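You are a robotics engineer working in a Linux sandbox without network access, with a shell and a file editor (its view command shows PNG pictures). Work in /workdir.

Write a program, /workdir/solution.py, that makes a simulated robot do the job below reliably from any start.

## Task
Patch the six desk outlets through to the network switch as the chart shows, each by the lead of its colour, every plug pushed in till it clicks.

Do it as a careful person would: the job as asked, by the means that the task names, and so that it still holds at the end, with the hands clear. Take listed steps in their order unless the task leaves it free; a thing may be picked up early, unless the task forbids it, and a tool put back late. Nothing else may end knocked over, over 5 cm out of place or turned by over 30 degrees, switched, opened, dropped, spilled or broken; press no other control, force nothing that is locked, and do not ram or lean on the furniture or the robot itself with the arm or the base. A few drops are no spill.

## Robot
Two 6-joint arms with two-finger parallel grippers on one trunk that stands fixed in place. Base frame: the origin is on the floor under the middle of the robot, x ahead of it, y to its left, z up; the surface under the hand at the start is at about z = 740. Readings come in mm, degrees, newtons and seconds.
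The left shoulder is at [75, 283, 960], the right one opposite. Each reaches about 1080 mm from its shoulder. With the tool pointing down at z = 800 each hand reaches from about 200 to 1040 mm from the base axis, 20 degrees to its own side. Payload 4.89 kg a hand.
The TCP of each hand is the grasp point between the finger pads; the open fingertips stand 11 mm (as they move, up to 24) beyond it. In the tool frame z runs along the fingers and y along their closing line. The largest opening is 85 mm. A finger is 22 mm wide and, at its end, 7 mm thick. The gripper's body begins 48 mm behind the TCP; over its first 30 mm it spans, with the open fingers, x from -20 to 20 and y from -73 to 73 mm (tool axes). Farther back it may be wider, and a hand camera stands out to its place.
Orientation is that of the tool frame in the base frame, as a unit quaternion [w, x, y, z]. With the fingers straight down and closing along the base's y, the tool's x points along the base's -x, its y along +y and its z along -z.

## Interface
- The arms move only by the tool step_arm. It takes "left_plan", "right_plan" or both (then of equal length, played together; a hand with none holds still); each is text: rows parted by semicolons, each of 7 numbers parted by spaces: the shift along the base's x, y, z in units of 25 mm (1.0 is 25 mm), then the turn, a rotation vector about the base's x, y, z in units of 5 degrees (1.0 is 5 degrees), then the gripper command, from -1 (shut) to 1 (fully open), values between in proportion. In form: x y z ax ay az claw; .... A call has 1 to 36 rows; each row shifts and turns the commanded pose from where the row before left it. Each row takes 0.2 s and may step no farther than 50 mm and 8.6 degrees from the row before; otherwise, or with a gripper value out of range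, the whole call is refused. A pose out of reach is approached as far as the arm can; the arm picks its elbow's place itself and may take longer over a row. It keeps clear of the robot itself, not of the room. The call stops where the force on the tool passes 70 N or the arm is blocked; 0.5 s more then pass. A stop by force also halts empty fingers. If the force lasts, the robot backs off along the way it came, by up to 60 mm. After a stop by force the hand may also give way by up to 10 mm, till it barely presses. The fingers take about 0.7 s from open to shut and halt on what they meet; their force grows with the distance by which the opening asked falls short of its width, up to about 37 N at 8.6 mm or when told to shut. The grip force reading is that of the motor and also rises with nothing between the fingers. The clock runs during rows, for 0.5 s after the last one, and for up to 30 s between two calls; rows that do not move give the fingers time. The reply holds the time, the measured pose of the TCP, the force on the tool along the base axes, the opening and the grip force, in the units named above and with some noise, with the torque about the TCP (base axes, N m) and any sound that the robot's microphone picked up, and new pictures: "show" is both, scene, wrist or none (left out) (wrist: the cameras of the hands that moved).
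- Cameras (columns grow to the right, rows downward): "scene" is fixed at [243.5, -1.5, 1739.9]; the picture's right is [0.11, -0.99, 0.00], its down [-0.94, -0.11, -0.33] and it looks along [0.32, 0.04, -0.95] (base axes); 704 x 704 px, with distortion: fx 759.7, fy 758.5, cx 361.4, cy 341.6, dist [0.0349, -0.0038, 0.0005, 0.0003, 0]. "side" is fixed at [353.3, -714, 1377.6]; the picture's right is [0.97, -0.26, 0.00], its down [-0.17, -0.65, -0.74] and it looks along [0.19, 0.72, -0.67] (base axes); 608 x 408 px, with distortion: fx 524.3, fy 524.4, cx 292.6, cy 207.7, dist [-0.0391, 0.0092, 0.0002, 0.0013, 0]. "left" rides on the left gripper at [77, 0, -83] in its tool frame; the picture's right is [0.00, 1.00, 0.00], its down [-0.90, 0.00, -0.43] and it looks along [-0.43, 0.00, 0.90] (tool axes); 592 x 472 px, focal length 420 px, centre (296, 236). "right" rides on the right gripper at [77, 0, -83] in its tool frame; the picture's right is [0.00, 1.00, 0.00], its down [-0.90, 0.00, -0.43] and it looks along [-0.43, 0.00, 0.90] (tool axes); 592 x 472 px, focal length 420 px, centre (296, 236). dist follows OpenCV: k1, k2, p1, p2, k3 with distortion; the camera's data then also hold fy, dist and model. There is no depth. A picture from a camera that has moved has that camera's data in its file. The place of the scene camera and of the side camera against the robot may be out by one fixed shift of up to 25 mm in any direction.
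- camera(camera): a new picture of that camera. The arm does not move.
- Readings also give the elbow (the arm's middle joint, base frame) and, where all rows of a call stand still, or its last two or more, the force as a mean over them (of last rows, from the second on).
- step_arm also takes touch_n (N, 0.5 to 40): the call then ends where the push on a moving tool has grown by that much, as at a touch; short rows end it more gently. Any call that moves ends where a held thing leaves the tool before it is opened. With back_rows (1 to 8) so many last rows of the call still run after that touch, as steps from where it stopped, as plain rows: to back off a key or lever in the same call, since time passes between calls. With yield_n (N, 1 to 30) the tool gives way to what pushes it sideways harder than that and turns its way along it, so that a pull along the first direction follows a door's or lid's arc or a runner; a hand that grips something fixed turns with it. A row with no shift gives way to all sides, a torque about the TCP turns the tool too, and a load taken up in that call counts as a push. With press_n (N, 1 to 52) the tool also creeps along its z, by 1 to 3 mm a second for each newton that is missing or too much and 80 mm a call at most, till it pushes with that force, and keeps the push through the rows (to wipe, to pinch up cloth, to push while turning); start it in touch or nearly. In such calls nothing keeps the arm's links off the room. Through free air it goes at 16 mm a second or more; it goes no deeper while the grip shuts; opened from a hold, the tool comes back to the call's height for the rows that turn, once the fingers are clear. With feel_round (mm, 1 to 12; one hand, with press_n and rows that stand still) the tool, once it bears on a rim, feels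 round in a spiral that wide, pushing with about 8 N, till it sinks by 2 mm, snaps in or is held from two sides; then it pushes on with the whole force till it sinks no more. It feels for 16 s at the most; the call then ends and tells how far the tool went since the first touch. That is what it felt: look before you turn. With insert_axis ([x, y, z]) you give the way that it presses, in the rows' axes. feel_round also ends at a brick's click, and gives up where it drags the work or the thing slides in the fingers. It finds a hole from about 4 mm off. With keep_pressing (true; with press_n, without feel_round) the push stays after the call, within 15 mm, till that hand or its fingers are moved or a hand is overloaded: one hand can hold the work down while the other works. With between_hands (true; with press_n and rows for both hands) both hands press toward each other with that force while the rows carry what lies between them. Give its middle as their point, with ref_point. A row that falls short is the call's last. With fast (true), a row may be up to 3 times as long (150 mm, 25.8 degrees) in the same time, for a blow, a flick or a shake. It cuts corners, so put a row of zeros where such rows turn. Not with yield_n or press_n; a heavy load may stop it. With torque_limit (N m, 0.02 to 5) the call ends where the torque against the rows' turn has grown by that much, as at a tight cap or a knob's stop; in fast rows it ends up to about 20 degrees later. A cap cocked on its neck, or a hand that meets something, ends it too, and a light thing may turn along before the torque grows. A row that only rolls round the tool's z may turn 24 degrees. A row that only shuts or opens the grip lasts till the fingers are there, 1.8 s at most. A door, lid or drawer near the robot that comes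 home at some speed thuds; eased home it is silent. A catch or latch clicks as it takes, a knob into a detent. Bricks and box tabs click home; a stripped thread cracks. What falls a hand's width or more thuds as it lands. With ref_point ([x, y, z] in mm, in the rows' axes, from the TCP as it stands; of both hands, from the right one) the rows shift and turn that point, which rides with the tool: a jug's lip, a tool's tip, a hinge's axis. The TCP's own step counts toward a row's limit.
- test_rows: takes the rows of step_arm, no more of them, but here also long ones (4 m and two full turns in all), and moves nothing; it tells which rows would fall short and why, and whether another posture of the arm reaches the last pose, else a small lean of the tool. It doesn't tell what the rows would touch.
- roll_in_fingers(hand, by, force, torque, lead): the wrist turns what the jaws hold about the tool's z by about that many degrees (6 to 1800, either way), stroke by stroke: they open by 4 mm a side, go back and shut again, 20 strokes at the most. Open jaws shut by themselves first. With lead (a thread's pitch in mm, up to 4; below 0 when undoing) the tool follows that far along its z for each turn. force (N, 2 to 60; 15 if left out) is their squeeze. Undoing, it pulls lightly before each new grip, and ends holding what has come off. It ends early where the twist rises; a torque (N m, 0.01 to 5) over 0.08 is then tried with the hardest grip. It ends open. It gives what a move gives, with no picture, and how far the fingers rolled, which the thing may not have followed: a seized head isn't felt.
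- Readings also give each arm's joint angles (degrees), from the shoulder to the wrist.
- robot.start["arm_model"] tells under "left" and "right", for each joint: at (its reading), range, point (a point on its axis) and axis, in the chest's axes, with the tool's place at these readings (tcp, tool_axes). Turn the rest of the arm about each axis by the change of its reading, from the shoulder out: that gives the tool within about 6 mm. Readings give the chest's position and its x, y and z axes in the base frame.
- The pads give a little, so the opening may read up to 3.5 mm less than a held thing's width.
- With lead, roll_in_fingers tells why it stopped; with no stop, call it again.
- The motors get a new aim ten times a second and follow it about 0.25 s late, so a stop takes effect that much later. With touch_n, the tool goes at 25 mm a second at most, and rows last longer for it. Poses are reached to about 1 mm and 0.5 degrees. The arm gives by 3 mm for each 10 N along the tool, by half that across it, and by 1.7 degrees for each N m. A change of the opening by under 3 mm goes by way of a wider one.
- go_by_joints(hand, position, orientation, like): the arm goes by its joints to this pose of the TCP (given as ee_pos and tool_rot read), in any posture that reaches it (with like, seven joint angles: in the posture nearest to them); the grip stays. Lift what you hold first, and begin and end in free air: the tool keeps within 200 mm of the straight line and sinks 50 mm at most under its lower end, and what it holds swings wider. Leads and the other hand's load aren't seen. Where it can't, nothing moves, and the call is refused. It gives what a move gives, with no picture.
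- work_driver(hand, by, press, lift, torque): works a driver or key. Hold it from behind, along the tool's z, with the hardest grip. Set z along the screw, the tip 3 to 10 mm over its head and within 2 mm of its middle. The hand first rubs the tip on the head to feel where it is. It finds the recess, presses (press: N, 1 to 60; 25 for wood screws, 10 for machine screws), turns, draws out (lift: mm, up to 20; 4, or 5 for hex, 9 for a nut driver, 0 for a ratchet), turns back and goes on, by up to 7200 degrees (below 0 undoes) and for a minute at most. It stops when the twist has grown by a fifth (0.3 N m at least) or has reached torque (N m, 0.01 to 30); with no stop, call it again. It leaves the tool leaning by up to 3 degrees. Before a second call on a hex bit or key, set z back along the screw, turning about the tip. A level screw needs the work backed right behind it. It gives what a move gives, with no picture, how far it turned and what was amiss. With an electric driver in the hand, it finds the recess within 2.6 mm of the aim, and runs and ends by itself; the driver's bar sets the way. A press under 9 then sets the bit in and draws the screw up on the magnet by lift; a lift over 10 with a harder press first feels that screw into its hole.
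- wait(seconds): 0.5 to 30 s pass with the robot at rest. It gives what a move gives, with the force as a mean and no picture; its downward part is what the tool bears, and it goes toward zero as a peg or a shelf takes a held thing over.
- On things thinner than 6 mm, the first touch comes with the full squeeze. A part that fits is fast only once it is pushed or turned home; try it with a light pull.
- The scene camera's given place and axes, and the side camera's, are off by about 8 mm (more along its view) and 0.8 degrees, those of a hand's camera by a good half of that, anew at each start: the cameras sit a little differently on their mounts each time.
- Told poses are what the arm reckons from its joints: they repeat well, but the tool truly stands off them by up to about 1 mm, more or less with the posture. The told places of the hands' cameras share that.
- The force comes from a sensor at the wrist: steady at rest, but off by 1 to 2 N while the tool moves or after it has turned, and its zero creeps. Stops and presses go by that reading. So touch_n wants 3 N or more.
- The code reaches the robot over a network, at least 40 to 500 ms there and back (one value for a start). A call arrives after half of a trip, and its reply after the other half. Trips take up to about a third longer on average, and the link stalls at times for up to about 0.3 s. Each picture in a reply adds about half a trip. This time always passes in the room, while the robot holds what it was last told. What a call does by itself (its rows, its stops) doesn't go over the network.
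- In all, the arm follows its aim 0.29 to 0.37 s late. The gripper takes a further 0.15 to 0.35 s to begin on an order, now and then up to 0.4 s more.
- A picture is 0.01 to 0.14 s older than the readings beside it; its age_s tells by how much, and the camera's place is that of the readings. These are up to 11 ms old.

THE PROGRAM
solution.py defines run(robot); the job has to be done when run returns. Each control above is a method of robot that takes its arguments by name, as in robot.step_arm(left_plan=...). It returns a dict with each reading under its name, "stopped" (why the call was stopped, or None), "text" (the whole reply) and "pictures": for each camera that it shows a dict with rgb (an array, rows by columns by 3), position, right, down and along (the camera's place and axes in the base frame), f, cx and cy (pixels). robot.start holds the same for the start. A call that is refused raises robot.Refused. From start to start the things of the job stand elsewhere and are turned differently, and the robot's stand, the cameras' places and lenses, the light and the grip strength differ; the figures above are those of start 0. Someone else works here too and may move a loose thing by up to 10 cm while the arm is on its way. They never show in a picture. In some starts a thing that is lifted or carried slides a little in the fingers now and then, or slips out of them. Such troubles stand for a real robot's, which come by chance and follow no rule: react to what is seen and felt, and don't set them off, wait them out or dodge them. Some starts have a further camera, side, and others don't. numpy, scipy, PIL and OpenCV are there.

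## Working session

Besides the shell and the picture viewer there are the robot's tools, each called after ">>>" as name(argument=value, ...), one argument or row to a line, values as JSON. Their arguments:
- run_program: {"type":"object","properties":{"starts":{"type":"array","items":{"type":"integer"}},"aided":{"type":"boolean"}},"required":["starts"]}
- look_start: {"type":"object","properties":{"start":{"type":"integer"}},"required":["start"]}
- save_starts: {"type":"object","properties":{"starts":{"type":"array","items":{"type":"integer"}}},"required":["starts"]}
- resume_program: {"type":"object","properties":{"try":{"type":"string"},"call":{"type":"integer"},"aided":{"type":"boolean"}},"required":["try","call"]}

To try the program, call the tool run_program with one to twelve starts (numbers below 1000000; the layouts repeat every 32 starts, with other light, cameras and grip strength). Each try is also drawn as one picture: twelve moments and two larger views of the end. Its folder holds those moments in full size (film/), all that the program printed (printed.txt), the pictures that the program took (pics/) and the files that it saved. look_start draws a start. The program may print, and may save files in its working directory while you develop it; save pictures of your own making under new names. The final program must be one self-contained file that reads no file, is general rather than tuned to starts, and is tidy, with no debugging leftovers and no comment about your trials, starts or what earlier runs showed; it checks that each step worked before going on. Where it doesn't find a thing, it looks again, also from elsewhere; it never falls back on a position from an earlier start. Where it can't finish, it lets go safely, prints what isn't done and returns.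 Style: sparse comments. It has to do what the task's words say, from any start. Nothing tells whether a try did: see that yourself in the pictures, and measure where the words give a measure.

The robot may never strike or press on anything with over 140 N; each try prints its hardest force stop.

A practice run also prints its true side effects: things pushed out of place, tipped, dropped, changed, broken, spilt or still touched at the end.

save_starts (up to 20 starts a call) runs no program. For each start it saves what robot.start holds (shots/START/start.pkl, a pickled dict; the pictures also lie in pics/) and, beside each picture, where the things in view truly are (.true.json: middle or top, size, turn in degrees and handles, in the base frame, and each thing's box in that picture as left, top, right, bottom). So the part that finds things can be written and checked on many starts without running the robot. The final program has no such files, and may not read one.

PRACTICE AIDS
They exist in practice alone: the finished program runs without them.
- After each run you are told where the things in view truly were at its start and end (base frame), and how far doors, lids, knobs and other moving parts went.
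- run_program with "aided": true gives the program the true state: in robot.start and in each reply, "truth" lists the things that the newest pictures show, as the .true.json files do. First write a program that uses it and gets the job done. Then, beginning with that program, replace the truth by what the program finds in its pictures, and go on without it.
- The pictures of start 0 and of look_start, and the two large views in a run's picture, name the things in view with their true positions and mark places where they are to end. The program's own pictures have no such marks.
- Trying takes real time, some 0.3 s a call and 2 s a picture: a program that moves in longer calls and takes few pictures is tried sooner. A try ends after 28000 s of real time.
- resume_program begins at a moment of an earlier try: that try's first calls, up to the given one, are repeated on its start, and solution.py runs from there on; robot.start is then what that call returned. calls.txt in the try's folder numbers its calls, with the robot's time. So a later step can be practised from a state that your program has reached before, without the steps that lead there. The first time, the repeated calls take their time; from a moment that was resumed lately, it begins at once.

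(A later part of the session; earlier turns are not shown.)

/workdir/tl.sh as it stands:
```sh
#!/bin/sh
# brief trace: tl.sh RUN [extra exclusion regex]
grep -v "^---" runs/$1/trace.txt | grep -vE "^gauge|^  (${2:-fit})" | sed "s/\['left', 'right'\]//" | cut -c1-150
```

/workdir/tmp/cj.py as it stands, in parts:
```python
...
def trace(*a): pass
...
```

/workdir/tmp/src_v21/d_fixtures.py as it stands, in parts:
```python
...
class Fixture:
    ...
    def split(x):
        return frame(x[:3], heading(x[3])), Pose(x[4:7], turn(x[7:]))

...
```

>>> run_program(
  starts=[81,86,89,90,122,69,70,83,87,110],
)

```text
start 81: the program ran to its end; ended at 616 s after 340 calls; force stops 0; side effects: none; picture: runs/029_start81/film.png
truly, at the start (base frame, mm): patch lead middle [631.0, -38.0, 743.0]; patch plug middle [631.0, 227.0, 745.0], turned -180.0 degrees; patch plug middle [631.0, -303.0, 745.0], turned 0.0 degrees; patch lead middle [485.0, -72.0, 743.0]; patch plug middle [491.0, 194.0, 745.0], turned 179.0 degrees; patch plug middle [481.0, -336.0, 745.0], turned -1.0 degrees; patch lead middle [728.0, -28.0, 743.0]; patch plug middle [740.0, 237.0, 745.0], turned 178.0 degrees; patch plug middle [716.0, -293.0, 745.0], turned -3.0 degrees; patch lead middle [588.0, -93.0, 743.0]; patch plug middle [598.0, 172.0, 745.0], turned 178.0 degrees; patch plug middle [578.0, -358.0, 745.0], turned -1.0 degrees; patch lead middle [689.0, -99.0, 743.0]; patch plug middle [732.0, 162.0, 750.0], turned 172.0 degrees; patch plug middle [642.0, -360.0, 745.0], turned -10.0 degrees; patch lead middle [513.0, 1.0, 744.0]
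truly, at the end (base frame, mm): patch lead middle [690.0, 36.0, 792.0]; patch plug middle [747.0, 164.0, 787.0], turned 89.0 degrees; patch plug middle [783.0, -97.0, 787.0], turned -90.0 degrees; patch lead middle [705.0, 41.0, 802.0]; patch plug middle [783.0, -133.0, 787.0], turned -90.0 degrees; patch plug middle [747.0, 216.0, 787.0], turned 90.0 degrees; patch lead middle [692.0, -41.0, 793.0]; patch plug middle [784.0, -167.0, 787.0], turned -90.0 degrees; patch plug middle [747.0, 85.0, 787.0], turned 93.0 degrees; patch lead middle [702.0, -32.0, 801.0]; patch plug middle [783.0, -203.0, 787.0], turned -90.0 degrees; patch plug middle [747.0, 139.0, 787.0], turned 87.0 degrees; patch lead middle [684.0, -95.0, 789.0]; patch plug middle [783.0, -238.0, 787.0], turned -89.0 degrees; patch plug middle [747.0, 34.0, 787.0], turned 90.0 degrees; patch lead middle [716.0, -83.0, 811.0]
All six leads are patched, and every plug has clicked in.
END t=616 {'snap': 12, 'pop': 0} {}

start 86: the program ran to its end; ended at 611 s after 370 calls; force stops 0; side effects: none; picture: runs/029_start86/film.png
truly, at the start (base frame, mm): patch lead middle [726.0, -133.0, 743.0]; patch plug middle [690.0, 124.0, 745.0], turned 175.0 degrees; patch plug middle [755.0, -391.0, 745.0], turned 2.0 degrees; patch lead middle [536.0, -52.0, 744.0]; patch plug middle [541.0, 213.0, 745.0], turned -174.0 degrees; patch plug middle [552.0, -313.0, 745.0], turned 14.0 degrees; patch lead middle [795.0, -126.0, 743.0]; patch plug middle [794.0, 139.0, 745.0], turned -180.0 degrees; patch plug middle [796.0, -391.0, 745.0], turned 0.0 degrees; patch lead middle [668.0, -95.0, 743.0]; patch plug middle [652.0, 169.0, 745.0], turned -176.0 degrees; patch plug middle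 [684.0, -360.0, 745.0], turned 3.0 degrees; patch lead middle [711.0, -73.0, 744.0]; patch plug middle [714.0, 191.0, 745.0], turned -178.0 degrees; patch plug middle [714.0, -337.0, 745.0], turned 5.0 degrees; patch lead middle [551.0, -153.0, 743.0]
truly, at the end (base frame, mm): patch lead middle [732.0, -8.0, 788.0]; patch plug middle [833.0, -147.0, 787.0], turned -90.0 degrees; patch plug middle [797.0, 115.0, 787.0], turned 88.0 degrees; patch lead middle [762.0, -1.0, 794.0]; patch plug middle [797.0, 166.0, 787.0], turned 91.0 degrees; patch plug middle [834.0, -182.0, 787.0], turned -89.0 degrees; patch lead middle [734.0, -89.0, 787.0]; patch plug middle [834.0, -217.0, 787.0], turned -90.0 degrees; patch plug middle [797.0, 36.0, 787.0], turned 93.0 degrees; patch lead middle [752.0, -81.0, 804.0]; patch plug middle [834.0, -252.0, 787.0], turned -90.0 degrees; patch plug middle [797.0, 89.0, 787.0], turned 87.0 degrees; patch lead middle [735.0, -152.0, 794.0]; patch plug middle [797.0, -16.0, 787.0], turned 90.0 degrees; patch plug middle [834.0, -287.0, 787.0], turned -90.0 degrees; patch lead middle [766.0, -133.0, 815.0]
All six leads are patched, and every plug has clicked in.
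END t=611 {'snap': 12, 'pop': 0} {}

start 89: the program ran to its end; ended at 710 s after 386 calls; force stops 0; side effects: none; picture: runs/029_start89/film.png
truly, at the start (base frame, mm): patch lead middle [680.0, -132.0, 761.0]; patch plug middle [775.0, -249.0, 780.0], turned -168.0 degrees; patch plug middle [588.0, -275.0, 747.0], turned -35.0 degrees; patch lead middle [479.0, -26.0, 743.0]; patch plug middle [458.0, 238.0, 745.0], turned -175.0 degrees; patch plug middle [501.0, -290.0, 745.0], turned 5.0 degrees; patch lead middle [744.0, -21.0, 743.0]; patch plug middle [738.0, 244.0, 745.0], turned -179.0 degrees; patch plug middle [750.0, -286.0, 745.0], turned 1.0 degrees; patch lead middle [609.0, 8.0, 743.0]; patch plug middle [603.0, 273.0, 745.0], turned -176.0 degrees; patch plug middle [609.0, -257.0, 745.0], turned 0.0 degrees; patch lead middle [685.0, 6.0, 743.0]; patch plug middle [671.0, 271.0, 745.0], turned -177.0 degrees; patch plug middle [697.0, -259.0, 745.0], turned 3.0 degrees; patch lead middle [536.0, 30.0, 743.0]
truly, at the end (base frame, mm): patch lead middle [701.0, 88.0, 789.0]; patch plug middle [746.0, 214.0, 786.0], turned 89.0 degrees; patch plug middle [785.0, -47.0, 787.0], turned -90.0 degrees; patch lead middle [702.0, 98.0, 793.0]; patch plug middle [747.0, 266.0, 787.0], turned 90.0 degrees; patch plug middle [783.0, -82.0, 787.0], turned -91.0 degrees; patch lead middle [682.0, 9.0, 787.0]; patch plug middle [783.0, -118.0, 787.0], turned -90.0 degrees; patch plug middle [747.0, 135.0, 787.0], turned 93.0 degrees; patch lead middle [707.0, 19.0, 805.0]; patch plug middle [784.0, -152.0, 787.0], turned -91.0 degrees; patch plug middle [747.0, 189.0, 786.0], turned 88.0 degrees; patch lead middle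 [684.0, -45.0, 790.0]; patch plug middle [784.0, -188.0, 787.0], turned -89.0 degrees; patch plug middle [747.0, 84.0, 787.0], turned 90.0 degrees; patch lead middle [715.0, -32.0, 812.0]
All six leads are patched, and every plug has clicked in.
END t=710 {'snap': 12, 'pop': 0} {}

start 90: the program ran to its end; ended at 732 s after 406 calls; force stops 0; side effects: none; picture: runs/029_start90/film.png
truly, at the start (base frame, mm): patch lead middle [582.0, -140.0, 743.0]; patch plug middle [622.0, 122.0, 745.0], turned 171.0 degrees; patch plug middle [539.0, -400.0, 745.0], turned -3.0 degrees; patch lead middle [520.0, -111.0, 743.0]; patch plug middle [534.0, 153.0, 745.0], turned 176.0 degrees; patch plug middle [503.0, -375.0, 745.0], turned -3.0 degrees; patch lead middle [736.0, -106.0, 744.0]; patch plug middle [719.0, 156.0, 745.0], turned -167.0 degrees; patch plug middle [727.0, -370.0, 745.0], turned -1.0 degrees; patch lead middle [614.0, -81.0, 745.0]; patch plug middle [596.0, 181.0, 746.0], turned -173.0 degrees; patch plug middle [611.0, -345.0, 745.0], turned 2.0 degrees; patch lead middle [751.0, -17.0, 747.0]; patch plug middle [758.0, 247.0, 745.0], turned -177.0 degrees; patch plug middle [760.0, -277.0, 777.0], turned 10.0 degrees; patch lead middle [560.0, -144.0, 746.0]
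truly, at the end (base frame, mm): patch lead middle [693.0, -13.0, 791.0]; patch plug middle [783.0, -147.0, 787.0], turned -89.0 degrees; patch plug middle [747.0, 114.0, 787.0], turned 88.0 degrees; patch lead middle [710.0, -9.0, 803.0]; patch plug middle [783.0, -183.0, 787.0], turned -89.0 degrees; patch plug middle [747.0, 166.0, 787.0], turned 91.0 degrees; patch lead middle [679.0, -84.0, 784.0]; patch plug middle [747.0, 35.0, 787.0], turned 92.0 degrees; patch plug middle [783.0, -218.0, 787.0], turned -89.0 degrees; patch lead middle [703.0, -82.0, 800.0]; patch plug middle [784.0, -253.0, 787.0], turned -90.0 degrees; patch plug middle [747.0, 88.0, 787.0], turned 88.0 degrees; patch lead middle [686.0, -144.0, 788.0]; patch plug middle [783.0, -287.0, 787.0], turned -90.0 degrees; patch plug middle [747.0, -16.0, 787.0], turned 90.0 degrees; patch lead middle [715.0, -132.0, 812.0]
All six leads are patched, and every plug has clicked in.
END t=732 {'snap': 12, 'pop': 0} {}

start 122: the program ran to its end; ended at 982 s after 491 calls; force stops 0; side effects: none; picture: runs/029_start122/film.png
truly, at the start (base frame, mm): patch lead middle [582.0, -140.0, 743.0]; patch plug middle [622.0, 122.0, 745.0], turned 171.0 degrees; patch plug middle [539.0, -400.0, 745.0], turned -3.0 degrees; patch lead middle [520.0, -111.0, 743.0]; patch plug middle [534.0, 154.0, 745.0], turned 176.0 degrees; patch plug middle [503.0, -374.0, 745.0], turned -3.0 degrees; patch lead middle [736.0, -106.0, 744.0]; patch plug middle [719.0, 156.0, 745.0], turned -167.0 degrees; patch plug middle [727.0, -370.0, 745.0], turned -1.0 degrees; patch lead middle [614.0, -81.0, 745.0]; patch plug middle [596.0, 181.0, 746.0], turned -173.0 degrees; patch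 plug middle [611.0, -345.0, 745.0], turned 2.0 degrees; patch lead middle [751.0, -16.0, 747.0]; patch plug middle [758.0, 247.0, 745.0], turned -177.0 degrees; patch plug middle [760.0, -276.0, 777.0], turned 10.0 degrees; patch lead middle [560.0, -144.0, 746.0]
truly, at the end (base frame, mm): patch lead middle [691.0, -11.0, 794.0]; patch plug middle [783.0, -147.0, 787.0], turned -90.0 degrees; patch plug middle [747.0, 115.0, 787.0], turned 87.0 degrees; patch lead middle [713.0, -8.0, 800.0]; patch plug middle [784.0, -182.0, 787.0], turned -89.0 degrees; patch plug middle [747.0, 166.0, 787.0], turned 90.0 degrees; patch lead middle [679.0, -84.0, 784.0]; patch plug middle [747.0, 36.0, 787.0], turned 93.0 degrees; patch plug middle [784.0, -217.0, 787.0], turned -90.0 degrees; patch lead middle [702.0, -81.0, 799.0]; patch plug middle [784.0, -252.0, 787.0], turned -90.0 degrees; patch plug middle [747.0, 89.0, 787.0], turned 87.0 degrees; patch lead middle [683.0, -145.0, 787.0]; patch plug middle [783.0, -287.0, 787.0], turned -90.0 degrees; patch plug middle [747.0, -16.0, 787.0], turned 90.0 degrees; patch lead middle [713.0, -132.0, 811.0]
All six leads are patched, and every plug has clicked in.
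END t=982 {'snap': 12, 'pop': 0} {}

start 69: the program ran to its end; ended at 655 s after 386 calls; force stops 0; side effects: none; picture: runs/029_start69/film.png
truly, at the start (base frame, mm): patch lead middle [724.0, -74.0, 744.0]; patch plug middle [758.0, 189.0, 745.0], turned 173.0 degrees; patch plug middle [674.0, -333.0, 746.0], turned -21.0 degrees; patch lead middle [521.0, -148.0, 743.0]; patch plug middle [523.0, 117.0, 745.0], turned 180.0 degrees; patch plug middle [520.0, -413.0, 745.0], turned 0.0 degrees; patch lead middle [792.0, -72.0, 743.0]; patch plug middle [823.0, 189.0, 745.0], turned -180.0 degrees; patch plug middle [739.0, -330.0, 745.0], turned -9.0 degrees; patch lead middle [775.0, -199.0, 744.0]; patch plug middle [775.0, 66.0, 745.0], turned 178.0 degrees; patch plug middle [782.0, -464.0, 745.0], turned 0.0 degrees; patch lead middle [702.0, -172.0, 743.0]; patch plug middle [711.0, 93.0, 745.0], turned 178.0 degrees; patch plug middle [693.0, -436.0, 745.0], turned -4.0 degrees; patch lead middle [624.0, -199.0, 743.0]
truly, at the end (base frame, mm): patch lead middle [728.0, -58.0, 786.0]; patch plug middle [833.0, -197.0, 787.0], turned -90.0 degrees; patch plug middle [797.0, 65.0, 787.0], turned 87.0 degrees; patch lead middle [758.0, -51.0, 795.0]; patch plug middle [797.0, 116.0, 787.0], turned 90.0 degrees; patch plug middle [833.0, -232.0, 787.0], turned -89.0 degrees; patch lead middle [734.0, -138.0, 789.0]; patch plug middle [833.0, -268.0, 787.0], turned -89.0 degrees; patch plug middle [797.0, -15.0, 787.0], turned 93.0 degrees; patch lead middle [748.0, -131.0, 801.0]; patch plug middle [833.0, -302.0, 787.0], turned -89.0 degrees; patch plug middle [797.0, 38.0, 787.0], turned 88.0 degrees; patch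 lead middle [731.0, -195.0, 792.0]; patch plug middle [833.0, -337.0, 787.0], turned -90.0 degrees; patch plug middle [797.0, -66.0, 787.0], turned 90.0 degrees; patch lead middle [761.0, -176.0, 812.0]
All six leads are patched, and every plug has clicked in.
END t=655 {'snap': 12, 'pop': 0} {}

start 70: the program ran to its end; ended at 733 s after 403 calls; force stops 0; side effects: none; picture: runs/029_start70/film.png
truly, at the start (base frame, mm): patch lead middle [605.0, 32.0, 743.0]; patch plug middle [628.0, 296.0, 745.0], turned 175.0 degrees; patch plug middle [582.0, -232.0, 745.0], turned -5.0 degrees; patch lead middle [423.0, -79.0, 743.0]; patch plug middle [440.0, 186.0, 745.0], turned 176.0 degrees; patch plug middle [407.0, -343.0, 745.0], turned -4.0 degrees; patch lead middle [670.0, 32.0, 744.0]; patch plug middle [688.0, 295.0, 745.0], turned -177.0 degrees; patch plug middle [641.0, -230.0, 745.0], turned -3.0 degrees; patch lead middle [555.0, -21.0, 743.0]; patch plug middle [553.0, 244.0, 745.0], turned -180.0 degrees; patch plug middle [558.0, -286.0, 745.0], turned 0.0 degrees; patch lead middle [665.0, -42.0, 743.0]; patch plug middle [654.0, 222.0, 745.0], turned -175.0 degrees; patch plug middle [652.0, -307.0, 745.0], turned -6.0 degrees; patch lead middle [511.0, -42.0, 743.0]
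truly, at the end (base frame, mm): patch lead middle [630.0, 40.0, 783.0]; patch plug middle [697.0, 165.0, 787.0], turned 86.0 degrees; patch plug middle [734.0, -97.0, 787.0], turned -90.0 degrees; patch lead middle [656.0, 49.0, 796.0]; patch plug middle [697.0, 216.0, 787.0], turned 90.0 degrees; patch plug middle [733.0, -132.0, 787.0], turned -89.0 degrees; patch lead middle [627.0, -32.0, 785.0]; patch plug middle [697.0, 85.0, 787.0], turned 94.0 degrees; patch plug middle [733.0, -167.0, 787.0], turned -90.0 degrees; patch lead middle [647.0, -29.0, 799.0]; patch plug middle [697.0, 139.0, 787.0], turned 87.0 degrees; patch plug middle [733.0, -202.0, 787.0], turned -89.0 degrees; patch lead middle [629.0, -95.0, 789.0]; patch plug middle [733.0, -237.0, 787.0], turned -89.0 degrees; patch plug middle [697.0, 34.0, 787.0], turned 90.0 degrees; patch lead middle [658.0, -75.0, 810.0]
All six leads are patched, and every plug has clicked in.
END t=733 {'snap': 12, 'pop': 0} {}

start 83: the program ran to its end; ended at 793 s after 486 calls; force stops 0; side effects: none; picture: runs/029_start83/film.png
truly, at the start (base frame, mm): patch lead middle [594.0, -40.0, 743.0]; patch plug middle [618.0, 225.0, 745.0], turned 176.0 degrees; patch plug middle [561.0, -303.0, 745.0], turned -7.0 degrees; patch lead middle [545.0, 94.0, 743.0]; patch plug middle [544.0, 359.0, 745.0], turned -180.0 degrees; patch plug middle [547.0, -171.0, 745.0], turned 0.0 degrees; patch lead middle [685.0, -28.0, 743.0]; patch plug middle [726.0, 234.0, 745.0], turned 172.0 degrees; patch plug middle [643.0, -290.0, 745.0], turned -10.0 degrees; patch lead middle [587.0, 32.0, 745.0]; patch plug middle [581.0, 296.0, 745.0], turned 0.0 degrees; patch plug middle [596.0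, -233.0, 745.0], turned -180.0 degrees; patch lead middle [726.0, 87.0, 743.0]; patch plug middle [743.0, 352.0, 745.0], turned 176.0 degrees; patch plug middle [709.0, -177.0, 745.0], turned -4.0 degrees; patch lead middle [639.0, 86.0, 743.0]
truly, at the end (base frame, mm): patch lead middle [686.0, 97.0, 783.0]; patch plug middle [783.0, -47.0, 787.0], turned -90.0 degrees; patch plug middle [747.0, 215.0, 787.0], turned 87.0 degrees; patch lead middle [700.0, 99.0, 793.0]; patch plug middle [747.0, 266.0, 787.0], turned 90.0 degrees; patch plug middle [783.0, -82.0, 787.0], turned -90.0 degrees; patch lead middle [686.0, 17.0, 787.0]; patch plug middle [784.0, -117.0, 787.0], turned -89.0 degrees; patch plug middle [747.0, 135.0, 787.0], turned 94.0 degrees; patch lead middle [691.0, 21.0, 785.0]; patch plug middle [783.0, -153.0, 787.0], turned -91.0 degrees; patch plug middle [747.0, 189.0, 787.0], turned 85.0 degrees; patch lead middle [683.0, -51.0, 792.0]; patch plug middle [747.0, 84.0, 787.0], turned 90.0 degrees; patch plug middle [783.0, -188.0, 787.0], turned -89.0 degrees; patch lead middle [713.0, -26.0, 811.0]
All six leads are patched, and every plug has clicked in.
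END t=793 {'snap': 12, 'pop': 0} {}

start 87: the program ran to its end; ended at 672 s after 401 calls; force stops 0; side effects: none; picture: runs/029_start87/film.png
truly, at the start (base frame, mm): patch lead middle [783.0, -138.0, 745.0]; patch plug middle [895.0, -135.0, 748.0], turned 5.0 degrees; patch plug middle [717.0, -358.0, 747.0], turned -7.0 degrees; patch lead middle [552.0, 20.0, 743.0]; patch plug middle [551.0, 285.0, 745.0], turned -180.0 degrees; patch plug middle [553.0, -245.0, 745.0], turned 0.0 degrees; patch lead middle [768.0, -3.0, 743.0]; patch plug middle [777.0, 261.0, 745.0], turned 179.0 degrees; patch plug middle [760.0, -268.0, 745.0], turned -2.0 degrees; patch lead middle [658.0, -23.0, 743.0]; patch plug middle [670.0, 241.0, 745.0], turned 177.0 degrees; patch plug middle [646.0, -288.0, 745.0], turned -3.0 degrees; patch lead middle [714.0, 27.0, 743.0]; patch plug middle [718.0, 292.0, 745.0], turned -179.0 degrees; patch plug middle [678.0, -234.0, 745.0], turned -14.0 degrees; patch lead middle [521.0, -98.0, 743.0]
truly, at the end (base frame, mm): patch lead middle [731.0, 39.0, 790.0]; patch plug middle [833.0, -97.0, 787.0], turned -90.0 degrees; patch plug middle [797.0, 164.0, 788.0], turned 88.0 degrees; patch lead middle [758.0, 43.0, 799.0]; patch plug middle [833.0, -132.0, 787.0], turned -90.0 degrees; patch plug middle [796.0, 216.0, 786.0], turned 90.0 degrees; patch lead middle [734.0, -39.0, 790.0]; patch plug middle [833.0, -168.0, 787.0], turned -89.0 degrees; patch plug middle [797.0, 85.0, 787.0], turned 93.0 degrees; patch lead middle [747.0, -29.0, 801.0]; patch plug middle [797.0, 139.0, 788.0], turned 87.0 degrees; patch plug middle [833.0, -202.0, 787.0], turned -89.0 degrees; patch lead middle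 [734.0, -101.0, 792.0]; patch plug middle [797.0, 34.0, 787.0], turned 90.0 degrees; patch plug middle [833.0, -238.0, 787.0], turned -89.0 degrees; patch lead middle [764.0, -82.0, 814.0]
All six leads are patched, and every plug has clicked in.
END t=672 {'snap': 12, 'pop': 0} {}

start 110: the program ran to its end; ended at 791 s after 433 calls; force stops 0; side effects: none; picture: runs/029_start110/film.png
truly, at the start (base frame, mm): patch lead middle [686.0, -85.0, 743.0]; patch plug middle [709.0, 179.0, 745.0], turned 180.0 degrees; patch plug middle [643.0, -345.0, 745.0], turned -9.0 degrees; patch lead middle [494.0, -91.0, 743.0]; patch plug middle [465.0, 173.0, 745.0], turned -174.0 degrees; patch plug middle [524.0, -354.0, 745.0], turned 6.0 degrees; patch lead middle [708.0, -4.0, 747.0]; patch plug middle [728.0, 258.0, 745.0], turned -175.0 degrees; patch plug middle [643.0, -258.0, 747.0], turned -23.0 degrees; patch lead middle [656.0, -87.0, 745.0]; patch plug middle [607.0, 172.0, 745.0], turned -168.0 degrees; patch plug middle [705.0, -346.0, 746.0], turned 17.0 degrees; patch lead middle [667.0, -14.0, 746.0]; patch plug middle [668.0, 251.0, 745.0], turned -179.0 degrees; patch plug middle [676.0, -278.0, 747.0], turned 8.0 degrees; patch lead middle [569.0, 23.0, 743.0]
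truly, at the end (base frame, mm): patch lead middle [680.0, 36.0, 782.0]; patch plug middle [783.0, -97.0, 787.0], turned -90.0 degrees; patch plug middle [747.0, 165.0, 787.0], turned 88.0 degrees; patch lead middle [708.0, 49.0, 796.0]; patch plug middle [747.0, 216.0, 787.0], turned 90.0 degrees; patch plug middle [783.0, -132.0, 787.0], turned -90.0 degrees; patch lead middle [685.0, -40.0, 789.0]; patch plug middle [784.0, -168.0, 787.0], turned -89.0 degrees; patch plug middle [747.0, 86.0, 787.0], turned 92.0 degrees; patch lead middle [700.0, -29.0, 802.0]; patch plug middle [747.0, 138.0, 787.0], turned 89.0 degrees; patch plug middle [783.0, -203.0, 787.0], turned -90.0 degrees; patch lead middle [691.0, -100.0, 788.0]; patch plug middle [747.0, 34.0, 787.0], turned 90.0 degrees; patch plug middle [784.0, -237.0, 787.0], turned -91.0 degrees; patch lead middle [713.0, -76.0, 812.0]
All six leads are patched, and every plug has clicked in.
END t=791 {'snap': 12, 'pop': 0} {}
```

```bash
cd /workdir; for s in 81 86 89 90 122 69 70 83 87 110; do echo "== $s"; grep -E "!|lost|slid|rim|jam|stuck|passed" runs/029_start$s/trace.txt | cut -c1-200; done; cat runs/029_start81/printed.txt
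```

```text
== 81
== 86
  ! call 51 stopped in row 9 (right hand): the held thing left the tool; the commanded pose is now the measured one []
  lost right
  push right -7.6:3 -7.5:8 -7.4:12 rim
  push right -7.7:4 -7.5:8 -7.5:13 rim
== 89
  ! test 30 right hand would fall short: row 21, 22, 23 (row 21: the arm would meet the other arm; short by 31.0 mm and 0.0 degrees; no clear posture reaches the 
  ! test 32 right hand would fall short: row 1, 2, 3, 4, 5, 6, 7, 8 (row 1: the arm would meet the other arm; short by 15.0 mm and 0.0 degrees; no clear posture r
  ! call 36 stopped in row 21 (right hand): the force on the tool changed by as much as was asked; the commanded pose now lies on the row's line, as far along as the tool got []
  push right -8.6:5 -8.5:9 -8.4:12 rim
  push right -8.6:5 -8.5:9 -8.5:12 rim
  push right -8.7:6 -8.5:9 -8.5:13 rim
  push right -8.6:5 -8.4:9 -8.3:12 rim
  push right -8.5:5 -8.4:9 -8.3:12 rim
  push right -8.6:5 -8.4:8 -8.4:12 rim
  push right -8.4:4 -8.3:9 -8.3:13 rim
  push right -8.6:6 -8.5:9 -8.5:13 rim
  ! call 177 stopped in row 2 (right hand): the force on the tool changed by as much as was asked; the commanded pose now lies on the row's line, as far along as the tool got []
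== 90
  ! call 26 stopped in row 9 (left hand): the held thing left the tool; the commanded pose is now the measured one []
  lost left
  ! call 121 None ['heard: thud']
  ! call 189 stopped in row 2 (left hand): the force on the tool changed by as much as was asked; the commanded pose now lies on the row's line, as far along as the tool got []
  passed 13.5 [-0.4 -3.8 -1.1] [ 0.01  0.   -0.21]
== 122
  passed 13.6 [ 4.6  1.3 -7.8] [-0.7  -0.06 -0.63]
  ! call 325 stopped in row 9 (right hand): the held thing left the tool; the commanded pose is now the measured one []
  lost right
  ! call 353 stopped in row 12 (right hand): the held thing left the tool; the commanded pose is now the measured one ['heard: thud']
  lost right
  push left -7.4:5 -6.8:11 rim
== 69
  ! call 137 None []
  ! call 138 None []
  ! test 141 left hand would fall short: row 3, 5, 7 (row 3: joint 3 at its end (1 is at the shoulder); short by 11.0 mm and 0.0 degrees; no clear posture reaches 
  ! call 331 None []
  ! call 332 None []
  ! test 336 left hand would fall short: row 4, 6, 8 (row 4: joint 3 at its end (1 is at the shoulder); short by 22.0 mm and 0.0 degrees; no clear posture reaches 
== 70
  ! call 27 stopped in row 13 (left hand): the held thing left the tool; the commanded pose is now the measured one ['heard: thud']
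  lost left
  push right -7.4:3 -7.3:8 -7.3:12 rim
  push right -7.3:3 -7.2:9 -7.1:13 rim
  push right -6.7:3 -6.0:7 -5.2:11 -4.2:13 -3.0:16 -1.6:18 1.7:17 slid
  ! call 255 stopped in row 8 (left hand): the held thing left the tool; the commanded pose is now the measured one []
  lost left
  ! call 343 stopped in row 8 (left hand): the held thing left the tool; the commanded pose is now the measured one []
  lost left
== 83
  ! call 48 stopped in row 9 (right hand): the held thing left the tool; the commanded pose is now the measured one []
  lost right
  push left -9.1:9 -8.9:15 rim
  push left -9.8:9 -9.1:15 rim
  push left -8.6:8 -8.1:13 rim
  push left -9.9:10 -9.9:17 rim
  push left -9.3:9 -8.8:14 rim
  push left -9.9:8 -9.8:18 rim
  push left -10.1:11 rim
  push left -10.0:10 -9.8:17 rim
  push left -8.3:5 -7.5:11 -7.0:17 -6.1:21 -5.3:25 -3.9:29 -2.6:32 jam
  push left -8.5:4 -8.3:11 -8.3:18 rim
  push left -8.6:4 -8.5:11 -8.3:19 rim
  push left -8.1:3 -6.6:7 -5.4:11 -4.4:15 -3.4:20 -3.3:26 -3.3:36 jam
  push left -8.1:4 -8.1:11 -8.0:18 rim
  push left -8.1:4 -7.9:11 rim
  push left -7.9:4 -7.7:11 -7.7:18 rim
  push left -8.2:4 -7.7:11 rim
  push left -8.0:4 -7.8:11 rim
  passed 13.7 [-2.3  4.5  1.2] [0.21 0.36 0.19]
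  ! test 329 right hand would fall short: row 24, 25 (row 24: joint 3 at its end (1 is at the shoulder); short by 16.0 mm and 7.0 degrees; another posture of the a
== 87
  ! test 18 right hand would fall short: row 15, 16 (row 15: joint 3 at its end (1 is at the shoulder); short by 35.0 mm and 5.0 degrees; no clear posture reaches
  ! call 226 stopped in row 8 (right hand): the held thing left the tool; the commanded pose is now the measured one []
  lost right
  ! call 339 stopped in row 9 (right hand): the held thing left the tool; the commanded pose is now the measured one []
  lost right
== 110
  passed 13.7 [-3.4 -1.7 -3.6] [-0.01  0.65  0.34]
  ! call 301 stopped in row 10 (right hand): the held thing left the tool; the commanded pose is now the measured one []
  lost right
  push right -8.8:4 -8.7:9 -8.7:13 rim
  push right -8.9:5 -8.7:9 -8.6:13 rim
  push left -7.9:5 -7.4:11 rim
All six leads are patched, and every plug has clicked in.
END t=616 {'snap': 12, 'pop': 0} {}
```

```bash
cd /workdir && ./tl.sh 029_start122 "fit|jack|at|shut|in hand|seated|push"; ./tl.sh 029_start89 "fit|jack|at|shut|in hand|seated|push"
```

```text
t=33 orange  buried aside 
  relay left [758. 253. 745.] back 0.0 q 0 z 764.8 27.7 0
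t=90 red  buried  
  relay left [623. 128. 745.] back 0.0 q 0 z 764.8 27.7 0
t=143 red    
t=209 yellow  buried  
  relay right [ 503. -381.  745.] back 0.0 q 0 z 764.8 27.7 0
t=258 yellow    
t=325 green  buried  
  relay left [676. 245. 745.] back 0.0 q 2 z 764.8 27.7 0
t=385 green    
  relay left [374. 178. 745.] back 0.0 q 2 z 764.8 27.7 0
t=432 green    
  relay left [373. 149. 745.] back 0.0 q 2 z 764.8 27.7 0
t=481 green    
  relay left [372. 196. 745.] back 0.0 q 2 z 765.5 27.7 45
  passed 13.6 [ 4.6  1.3 -7.8] [-0.7  -0.06 -0.63]
t=554 green    
t=620 blue    
  patch grasp left 27.7 True
  relay right [ 591. -328.  745.] back 0.0 q 0 z 764.8 23.7 0
t=671 blue    
  ! call 325 stopped in row 9 (right hand): the held thing left the tool; the commanded pose is now the measured one []
  lost right
t=722 blue    
  ! call 353 stopped in row 12 (right hand): the held thing left the tool; the commanded pose is now the measured one ['heard: thud']
  lost right
t=772 blue    
t=836 orange    
t=901 purple    
END t=982 {'snap': 12, 'pop': 0} {}
t=33 red    r560
  relay right [ 775. -257.  781.] back 0.0 q 1 z 800.0 18.0 0
  ! test 30 right hand would fall short: row 21, 22, 23 (row 21: the arm would meet the other arm; short by 31.0 mm and 0.0 degrees; no clear posture 
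  ! test 32 right hand would fall short: row 1, 2, 3, 4, 5, 6, 7, 8 (row 1: the arm would meet the other arm; short by 15.0 mm and 0.0 degrees; no cle
  ! call 36 stopped in row 21 (right hand): the force on the tool changed by as much as was asked; the commanded pose now lies on the row's line, as f
t=95 red    
t=215 yellow    
t=283 green    
  relay right [ 751. -293.  745.] back 0.0 q 0 z 764.8 27.7 0
  ! call 177 stopped in row 2 (right hand): the force on the tool changed by as much as was asked; the commanded pose now lies on the row's line, as f
t=332 green    
t=399 blue    
  patch grasp left 27.7 True
  relay right [ 609. -264.  745.] back 0.0 q 0 z 764.8 27.7 0
t=448 blue    
t=516 orange    
  patch grasp left None True
  relay right [ 698. -265.  745.] back 0.0 q 0 z 764.8 27.7 0
t=567 orange    
t=633 purple    
END t=710 {'snap': 12, 'pop': 0} {}
```

```bash
cd /workdir && ./tl.sh 029_start83 "jack" | head -90; grep -n "^---" runs/029_start83/trace.txt | head -20
```

```text
t=29 red  buried  
  fit red [618.7 232.4 744.6  86.5  -0.7  -0.8] [14, 89, 60, 93]
  fit red [ 560.2 -308.8  743.7  -97.1    1.4    0.9] [14, 100, 65, 99]
  relay right [ 560. -309.  745.] back 0.0 q 0 z 764.8 27.7 0
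  at [0.3 0.6 0.1]
  shut [(13.7, 32.4)]
t=78 red    
  fit red [471.1 286.2 745.3  90.3   0.3   1.1] [13, 90, 57, 86]
  fit red [ 481.7 -258.2  745.6  -87.9    0.6   -0.9] [12, 94, 65, 98]
  at [ 0.7 -0.5  0.1] [ 0.5 -0.  -0.3]
  shut [(13.7, 32.4), (13.7, 33.0)]
  ! call 48 stopped in row 9 (right hand): the held thing left the tool; the commanded pose is now the measured one []
  lost right
t=123 red    
  fit red [470.2 288.2 744.7  82.1   0.2   1.5] [12, 91, 61, 86]
  fit red [ 501.3 -244.2  744.9  -91.     1.9    1.7] [13, 104, 68, 102]
  at [ 0.1 -0.2  0.1] [ 0.7 -0.4 -0.4]
  shut [(13.7, 32.9), (13.7, 32.9)]
  in hand [-0.5 -0.1  0.4 -4.8 -0.3] 16
  in hand [-1.8  0.3  0.6  0.8  0.1] 28
  push left -6.8:5 -6.2:8 -4.9:12 -4.0:16 -0.5:15 click
  seated red left [-0.4 -0.1  1.2] [-19.   1.   6.]
  push right -7.1:2 -6.2:5 -5.8:8 -4.5:10 -3.9:14 -0.3:13 click
  seated red right [-0.3  0.3  1.5] [-18.  -1.  -1.]
t=181 yellow    
  fit yellow [544.1 366.8 745.3  90.8  -1.2  -1.3] [24, 117, 75, 119]
  fit yellow [ 547.2 -176.8  744.4  -88.9    2.4    1.8] [15, 103, 70, 99]
  at [0.  0.  0.2] [ 0.1 -0.5  0.6]
  shut [(13.7, 33.3), (13.7, 32.9)]
  in hand [-0.2 -0.   0.3 -4.9 -0.5] 16
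  in hand [-1.9  0.2  0.5 -0.2  0.2] 33
  push left -7.0:4 -6.1:10 -4.8:13 -2.3:12 click
  seated yellow left [-0.7 -0.3  1.3] [-17.   1.   6.]
  push right -7.6:2 -6.3:7 -5.8:10 -4.7:13 -4.0:16 -0.4:14 click
  seated yellow right [-0.4  0.2  1.6] [-16.  -1.  -0.]
t=243 green    
  fit green [728.1 241.6 744.9  82.    0.2  -0.8] [44, 114, 89, 116]
  fit green [ 641.6 -295.9  744.1  -99.7    2.1    1.3] [14, 100, 67, 100]
  patch grasp left None True
  relay right [ 641. -296.  745.] back 0.0 q 0 z 764.8 27.7 0
  at [-0.   0.2  0.2]
  shut [(13.7, 32.7)]
t=288 green    
  fit green [501.7 287.3 744.1  81.8   0.1  -1.2] [12, 91, 58, 94]
  fit green [ 513.1 -194.   745.4  -33.9    0.5    2.4] [11, 91, 63, 86]
  at [ 0.5 -0.2  0.1] [ 0.1  0.4 -0.1]
  shut [(13.7, 33.0), (13.7, 33.0)]
  in hand [-0.4  0.  -0.4 -4.3 -1.1] 38
  in hand [  0.9   0.1   0.4 -13.4  -0.3] 38
  push left -9.1:9 -8.9:15 rim
  push left -9.8:9 -9.1:15 rim
  push left -8.6:8 -8.1:13 rim
  push left -9.9:10 -9.9:17 rim
  push left -9.3:9 -8.8:14 rim
  push left -9.9:8 -9.8:18 rim
  push left -10.1:11 rim
  push left -10.0:10 -9.8:17 rim
  push left -8.3:5 -7.5:11 -7.0:17 -6.1:21 -5.3:25 -3.9:29 -2.6:32 jam
  in hand [ -1.5   0.1  -0.4 -13.5  -0.3] 27
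  push left -8.5:4 -8.3:11 -8.3:18 rim
  push left -8.6:4 -8.5:11 -8.3:19 rim
  push left -8.1:3 -6.6:7 -5.4:11 -4.4:15 -3.4:20 -3.3:26 -3.3:36 jam
  in hand [ 0.5  0.1  0.7 -7.2 -0.3] 21
  push left -8.1:4 -8.1:11 -8.0:18 rim
  push left -8.1:4 -7.9:11 rim
  push left -7.9:4 -7.7:11 -7.7:18 rim
  push left -8.2:4 -7.7:11 rim
  push left -8.0:4 -7.8:11 rim
t=427 green    
  fit green [499.9 286.1 745.5  94.2   1.5   1.6] [14, 95, 61, 91]
  fit green [ 500.  -245.2  744.7  -90.     1.5    2.4] [12, 103, 67, 99]
  at [-0.4 -0.8  0. ] [0.6 0.1 0.2]
  shut [(13.7, 33.1), (13.7, 32.2)]
  in hand [-0.4 -0.  -0.2 -4.6 -1. ] 26
  in hand [-0.6  0.1  0.1 -0.8 -0.2] 30
  push left -7.1:5 -6.6:9 -5.2:12 -2.8:13 -1.0:14 click
  seated green left [-0.8 -0.3  0.8] [-21.   2.   6.]
  push right -7.1:3 -6.2:6 -5.6:10 -4.7:12 -4.1:14 -0.4:14 click
  seated green right [-0.2  0.1  1.4] [-17.  -0.  -1.]
t=484 blue    
  fit blue [581.1 301.7 745.2  92.2  -2.5  -3.6] [62, 42, 11, 47]
  fit blue [ 581.5 -241.   745.3  -94.9   -2.2    2. ] [60, 47, 11, 46]
  relay left [581. 301. 745.] back 0.0 q 2 z 765.5 27.7 45
  at [-0.3 -0.  -0.3]
  shut [(13.7, 33.1)]
  passed 13.7 [-2.3  4.5  1.2] [0.21 0.36 0.19]
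  ! test 329 right hand would fall short: row 24, 25 (row 24: joint 3 at its end (1 is at the shoulder); short by 16.0 mm and 7.0 degrees; another pos
t=555 blue    
  fit blue [489.3 261.9 744.2  53.1  -0.6   2.2] [14, 101, 72, 95]
  fit blue [ 500.3 -244.3  745.7  -89.8   -0.1    3.1] [15, 111, 76, 108]
3:--- call 11
10:--- call 33
18:--- call 59
30:--- call 98
42:--- call 137
50:--- call 158
77:--- call 266
89:--- call 305
98:--- call 336
110:--- call 375
122:--- call 417
130:--- call 439
```

```bash
cd /workdir && grep -vE "^gauge|^  (fit|jack)" runs/029_start69/trace.txt | cut -c1-170; ./tl.sh 029_start89 "jack|fit" | sed -n 8,26p
```

```text
--- call 11
t=31 red ['left', 'right']   
  patch grasp right None False
  relay left [758. 197. 745.] back 0.0 q 0 z 764.8 27.7 0
  at [-0.4  1.   0.3]
  shut [(13.7, 26.3)]
--- call 34
t=83 red ['left', 'right']   
  at [0.2 0.8 0.3] [ 0.3  0.1 -0.1]
  shut [(13.7, 25.2), (13.7, 25.6)]
  in hand [-0.9  0.6 -0.4 -0.8  0.1] 21
  in hand [-0.4  0.2  0.7 -2.4 -0.4] 17
  push left -6.4:3 -5.7:7 -4.3:11 -3.1:15 0.3:13 click
  seated red left [ 0.3 -0.7  1. ] [-21.   1.  -1.]
  push right -7.5:3 -5.8:5 -5.4:8 -4.2:11 -3.5:15 -2.7:17 0.4:16 click
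  seated red right [0.4 0.1 1.6] [-17.   4.   1.]
--- call 76
t=145 yellow ['left', 'right']   
  at [-0.2 -0.4 -0.1] [-0.7  0.1  0.1]
  shut [(13.7, 26.0), (13.7, 26.4)]
  in hand [-1.2  0.5  0.4 -2.6  0.3] 47
  in hand [-0.2 -0.1  0.8 -2.  -0.4] 23
  push left -6.7:3 -5.8:7 -4.6:11 -3.5:16 -0.1:13 click
  seated yellow left [ 0.2 -0.4  0.9] [-24.   4.  -0.]
  push right -7.9:3 -7.7:8 -5.8:7 -4.8:10 -4.0:13 -3.3:16 -0.2:17 click
  seated yellow right [-0.2 -0.5  1.8] [-17.   4.   3.]
--- call 118
t=208 green ['left', 'right'] buried  
  relay left [823. 198. 745.] back 0.0 q 0 z 764.8 27.7 0
  at [-0.4  0.5  0.1]
  shut [(13.7, 25.8)]
  ! call 137 None []
  ! call 138 None []
  ! test 141 left hand would fall short: row 3, 5, 7 (row 3: joint 3 at its end (1 is at the shoulder); short by 11.0 mm and 0.0 degrees; no clear posture reaches 
--- call 142
t=260 green ['left', 'right']   
  at [-0.1 -0.5  0.3] [-0.3 -0.7 -0.2]
  shut [(13.7, 26.0), (13.7, 25.8)]
  in hand [-1.   0.5 -0.3 -3.1  0.1] 25
  in hand [-0.6  0.7 -0.3 -0.3 -1. ] 49
  push left -6.6:2 -5.2:7 -4.0:11 -3.1:16 0.2:12 click
  seated green left [ 0.7 -0.3  1. ] [-23.   4.  -2.]
  push right -6.9:2 -5.7:5 -5.1:10 -4.5:11 -3.6:14 -3.0:16 0.2:15 click
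  seated green right [ 0.2 -0.1  0.8] [-18.   5.   2.]
--- call 184
t=322 blue ['left', 'right']   
  relay right [ 782. -454.  745.] back 0.0 q 0 z 764.8 27.7 0
  at [-0.3  0.1  0. ]
  shut [(13.7, 25.7)]
--- call 207
t=369 blue ['left', 'right']   
  at [ 0.1  0.2 -0.1] [0.2 0.6 0.3]
  shut [(13.7, 25.8), (13.7, 25.5)]
  in hand [-0.1  0.8 -1.2 -3.6 -0.3] 24
  in hand [-0.2  0.3 -0.2 -4.5 -0.8] 17
  push left -6.5:4 -5.8:8 -4.3:12 -3.3:16 -0.1:13 click
  seated blue left [ 0.2 -0.4  1.3] [-24.   4.   2.]
  push right -7.5:2 -6.1:5 -5.4:10 -4.7:12 -3.8:15 -1.2:15 click
  seated blue right [ 0.  -0.3  1.5] [-15.   2.   3.]
--- call 248
t=428 orange ['left', 'right']   
  relay right [ 692. -443.  745.] back 0.0 q 0 z 764.8 27.7 0
  at [ 0.4 -0.   0.5]
  shut [(13.7, 25.5)]
--- call 271
t=476 orange ['left', 'right']   
  at [-0.4 -0.3  0. ] [-0.3  0.3 -0.4]
  shut [(13.7, 25.8), (13.7, 25.9)]
  in hand [-1.5  0.9 -0.   1.4 -0.1] 31
  in hand [-0.2  0.4  0.6 -2.  -0.4] 17
  push left -6.6:3 -5.5:7 -4.4:11 -3.3:15 0.1:12 click
  seated orange left [ 0.3 -0.5  1.3] [-23.   5.  -1.]
  push right -7.0:3 -6.1:5 -5.6:9 -4.5:12 -3.7:15 -0.1:14 click
  seated orange right [-0.  -1.1  0.8] [-16.   4.   3.]
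--- call 312
t=537 purple ['left', 'right']   
  patch grasp left 27.7 True
  relay left [596.  73. 745.] back 0.0 q 0 z 764.8 27.7 0
  at [ 0.8 -0.3 -0.3]
  shut [(13.7, 26.1)]
  ! call 331 None []
  ! call 332 None []
  ! test 336 left hand would fall short: row 4, 6, 8 (row 4: joint 3 at its end (1 is at the shoulder); short by 22.0 mm and 0.0 degrees; no clear posture reaches 
--- call 337
t=588 purple ['left', 'right']   
  at [-0.1  0.1  0.3] [-0.2 -0.3 -0.4]
  shut [(13.7, 26.1), (13.7, 25.5)]
  in hand [ 0.4  0.8 -0.5 -3.6 -0.2] 23
  in hand [-0.4  0.3 -0.3 -4.  -1. ] 51
  push left -6.9:3 -5.6:7 -4.5:12 -3.4:16 -0.2:13 click
  seated purple left [-0.  -0.5  1. ] [-21.   5.  -1.]
  push right -7.0:3 -6.2:5 -5.4:8 -4.5:11 -3.9:14 -0.0:13 click
  seated purple right [-0.  -1.   0.7] [-16.   3.   2.]
END t=655 {'snap': 12, 'pop': 0} {}
t=95 red    
  at [-0.3  0.4 -0.2] [-0.2 -0.2  0.2]
  shut [(13.7, 44.7), (13.7, 44.9)]
  in hand [ -0.8   1.    0.3 -11.    0.2] 64
  in hand [ 0.8 -0.1  0.3 -5.8 -0.2] 19
  push left -7.8:5 -6.8:9 -6.3:13 -5.2:19 -4.3:24 -3.4:27 -1.8:30 click
  seated red left [-1.4 -0.9 -0. ] [-32.   2.   5.]
  push right -8.6:5 -8.5:9 -8.4:12 rim
  push right -8.6:5 -8.5:9 -8.5:12 rim
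  push right -8.7:6 -8.5:9 -8.5:13 rim
  push right -8.6:5 -8.4:9 -8.3:12 rim
  push right -8.5:5 -8.4:9 -8.3:12 rim
  push right -8.6:5 -8.4:8 -8.4:12 rim
  push right -8.4:4 -8.3:9 -8.3:13 rim
  push right -8.6:6 -8.5:9 -8.5:13 rim
  push right -8.1:4 -7.2:7 -6.2:10 -5.4:12 -4.6:16 -1.2:15 click
  seated red right [-1.2  0.5 -1. ] [-15.   2.  -2.]
t=215 yellow    
  at [ 0.3 -0.3 -0.2] [ 0.4 -0.1 -0.4]
```

```bash
cd /workdir && cat > tmp/stat.py <<'EOF'
import glob,pickle,re,numpy as np,sys
rows=[]
for d in sorted(glob.glob('runs/02[5-79]_start*')+glob.glob('runs/03*_start*')):
    try: L=pickle.load(open(d+'/log.pkl','rb'))
    except Exception: continue
    holds=[next(iter(h[1])) for h in L['holds']]
    k=0; cur={}
    for l in open(d+'/trace.txt'):
        if l.startswith('  in hand'):
            v=[float(x) for x in re.search(r'\[(.*)\]',l).group(1).split()]; cost=int(l.split()[-1])
            h=holds[k]; k+=1
            cur[h]=dict(run=d[5:],hand=h,v=v,cost=cost,out=[],peak=[]); rows.append(cur[h])
        m=re.match(r'  push (\w+) (.*)',l)
        if m and m.group(1) in cur:
            t=m.group(2).split()
            cur[m.group(1)]['out'].append([x for x in t if x.isalpha()][0] if any(x.isalpha() for x in t) else '?')
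            cur[m.group(1)]['peak'].append(max([int(x.split(':')[1]) for x in t if ':' in x] or [0]))
        m=re.match(r'  seated \w+ (\w+) \[(.*?)\]',l)
        if m: cur[m.group(1)]['found']=[float(x) for x in m.group(2).split()]
for h in ('left','right'):
    R=[r for r in rows if r['hand']==h]
    V=np.array([r['v'] for r in R if len(r['out'])==1 and r['peak'][0]<20])
    print(h,len(R),len(V),np.percentile(V,[0,2,16,50,84,98,100],axis=0).round(1))
    for r in R:
        if len(r['out'])!=1 or r['peak'][0]>=22 or abs(r['v'][3])>8: print('  ',r['run'],r['v'],r['cost'],''.join(o[0] for o in r['out']),r['peak'][-1:],r.get('found'))
EOF
python3 tmp/stat.py
```

```text
left 203 188 [[-2.4 -0.9 -1.2 -7.4 -0.8]
 [-1.9 -0.6 -0.9 -5.8 -0.6]
 [-1.3 -0.3 -0.5 -3.4 -0.3]
 [-0.4  0.  -0.  -1.4  0. ]
 [ 0.4  0.5  0.5  0.5  0.2]
 [ 1.2  1.1  1.   3.5  0.5]
 [ 1.7  1.5  1.1  6.   0.8]]
   026_start47 [0.7, 0.5, 0.8, -8.5, -0.0] 41 rrj [31] None
   026_start47 [0.4, 0.7, 0.6, -9.0, -0.3] 30 rrrrrrrrrrrrrr [12] None
   026_start53 [0.0, 0.0, 0.0, 0.0, 0.0] 42 rc [16] [-1.4, 0.5, 1.8]
   027_start54 [-1.1, 0.2, -0.4, 6.4, -0.0] 51 c [24] [0.2, 0.2, 1.6]
   027_start54 [0.0, 0.0, -0.1, -4.4, 0.2] 55 rrc [13] [-0.8, 0.2, 0.6]
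   027_start60 [-0.1, -0.1, -0.2, -0.1, -0.1] 39 rc [17] [-0.1, 0.3, 2.0]
   027_start60 [0.8, -0.1, -0.1, -5.0, -0.3] 39 rc [13] [-1.7, 0.1, 1.7]
   029_start110 [2.5, -0.1, 0.5, -13.1, -0.5] 36 rc [13] [-2.0, 0.2, 1.8]
   029_start122 [0.2, -0.8, 0.3, -1.4, -0.2] 27 rc [14] [-1.6, 0.4, 1.3]
   029_start83 [0.9, 0.1, 0.4, -13.4, -0.3] 38 rrrrrrrrj [32] None
   029_start83 [-1.5, 0.1, -0.4, -13.5, -0.3] 27 rrj [36] None
   029_start83 [0.5, 0.1, 0.7, -7.2, -0.3] 21 rrrrr [11] None
   029_start89 [-0.8, 1.0, 0.3, -11.0, 0.2] 64 c [30] [-1.4, -0.9, -0.0]
right 202 179 [[-1.3 -0.7 -1.4 -7.5 -1.5]
 [-1.  -0.6 -0.9 -6.8 -1.3]
 [-0.4 -0.3 -0.4 -5.5 -1. ]
 [ 0.   0.1  0.  -4.3 -0.6]
 [ 0.6  0.4  0.4 -2.5 -0.3]
 [ 1.2  0.6  0.8 -1.5 -0.1]
 [ 1.5  0.9  1.  -0.3  0. ]]
   026_start37 [0.6, -0.3, 0.3, -3.6, -0.3] 15 sp [14] None
   026_start37 [0.1, -0.2, 0.0, -5.0, -0.7] 44 sp [15] None
   026_start37 [0.2, -0.2, 0.3, -5.6, -0.9] 24 sp [16] None
   026_start37 [0.2, -0.3, 0.4, -3.5, -0.2] 17 sp [17] None
   026_start38 [0.2, 0.0, -0.3, -1.7, -0.9] 29 sp [12] None
   026_start47 [0.1, -0.5, 0.7, -2.8, -0.1] 24  [] None
   026_start47 [0.1, -0.2, 0.7, -2.9, -0.1] 23  [] None
   026_start50 [0.1, 0.1, 0.7, -2.8, -0.3] 19 rrc [15] [-0.9, 0.9, 0.1]
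   026_start51 [-0.0, 0.0, 0.5, -3.2, -0.0] 25 rrc [16] [-0.2, -0.4, 0.6]
   027_start55 [0.1, 0.1, 0.4, -1.5, -0.5] 17 sp [16] None
   027_start56 [0.9, -0.6, -0.3, -5.5, -0.8] 18 rrc [17] [-1.3, 0.6, 0.2]
   027_start58 [-0.4, 0.4, -0.4, -4.0, -0.7] 25 rrs [21] None
   027_start59 [-0.1, 0.3, 0.1, -4.8, -0.3] 14 rrc [16] [-0.6, 0.2, -0.0]
   027_start60 [0.4, -0.2, -0.4, -4.3, -1.2] 40 rrc [16] [-0.6, 0.2, -0.3]
   027_start63 [0.3, 0.3, 0.5, -5.7, -0.5] 28 rrc [15] [-0.2, 0.6, 0.4]
   027_start63 [0.6, 0.2, -0.2, -6.2, -0.7] 20 rrc [18] [-0.9, -0.2, -0.3]
   029_start110 [0.8, -0.5, -0.1, -5.7, -0.4] 11 rrc [17] [-1.5, -0.1, 0.4]
   029_start70 [-0.6, 0.2, 0.2, -4.8, -0.4] 21 rrc [14] [0.4, 0.0, 0.6]
   029_start70 [0.1, 0.2, -0.5, -5.5, -0.9] 27 sp [17] None
   029_start83 [-0.4, 0.0, -0.4, -4.3, -1.1] 38  [] None
   029_start86 [-0.7, -0.4, 0.2, -4.4, -0.2] 15 rrc [15] [0.1, 0.3, -0.2]
   029_start89 [0.8, -0.1, 0.3, -5.8, -0.2] 19 rrrrrrrrc [16] [-1.2, 0.5, -1.0]
```

```bash
cd /workdir && grep -vE "^gauge|^  (jack)" runs/029_start122/trace.txt | cut -c1-170 | sed -n 40,75p; ls runs/029_start122
```

```text
  in hand [-0.3  0.2  0.3 -6.8 -0. ] 29
  in hand [-0.8 -0.6  0.2  1.8  0.2] 54
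  push left -7.6:5 -6.3:10 -5.1:14 -2.1:12 click
  seated yellow left [-1.2  0.7  1.3] [-15.   5.   7.]
  push right -7.8:5 -6.2:5 -5.7:9 -4.6:12 -4.0:15 -0.3:13 click
  seated yellow right [-0.2  0.2  1.3] [-13.   0.  -8.]
--- call 151
t=325 green ['left', 'right'] buried  
  fit green [676.4 244.4 745.8 -44.7  -4.1   3.1] [84, 58, 25, 50]
  fit green [521.1  13.2 746.4 -66.   -3.9   5.4] [80, 33, 17, 30]
  relay left [676. 245. 745.] back 0.0 q 2 z 764.8 27.7 0
  at [-0.3  0.5 -0.2]
  shut [(13.6, 31.9)]
--- call 177
t=385 green ['left', 'right']   
  fit green [373.9 178.5 746.3  50.4  -3.4   2.5] [62, 37, 9, 30]
  fit green [ 381.8 -320.6  746.6  -81.8    1.8   -9.5] [71, 50, 14, 45]
  relay left [374. 178. 745.] back 0.0 q 2 z 764.8 27.7 0
  at [-0.2 -0.3 -0.4]
  shut [(13.6, 32.0)]
--- call 198
t=432 green ['left', 'right']   
  fit green [372.8 149.2 745.8  45.6   1.5   4.3] [58, 38, 9, 33]
  fit green [ 367.4 -346.7  745.7  -79.9   -0.8   -2.4] [63, 43, 11, 46]
  relay left [373. 149. 745.] back 0.0 q 2 z 764.8 27.7 0
  at [-0.3  0.4 -0.1]
  shut [(13.6, 32.1)]
--- call 219
t=481 green ['left', 'right']   
  fit green [372.6 196.3 746.3  87.9  -1.8   3.4] [61, 42, 9, 37]
  fit green [ 365.1 -344.1  746.1  -99.5    1.5   -6.5] [70, 41, 13, 44]
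  relay left [372. 196. 745.] back 0.0 q 2 z 765.5 27.7 45
  at [ 0.   0.2 -0.4]
  shut [(13.6, 31.6)]
  passed 13.6 [ 4.6  1.3 -7.8] [-0.7  -0.06 -0.63]
--- call 250
calls.txt
desk015.jpg
desk037.jpg
desk058.jpg
desk096.jpg
desk117.jpg
desk155.jpg
desk181.jpg
desk202.jpg
desk223.jpg
desk254.jpg
desk293.jpg
desk314.jpg
desk342.jpg
desk369.jpg
desk407.jpg
desk445.jpg
film
film.png
log.pkl
pics
printed.txt
solution.py
trace.txt
```

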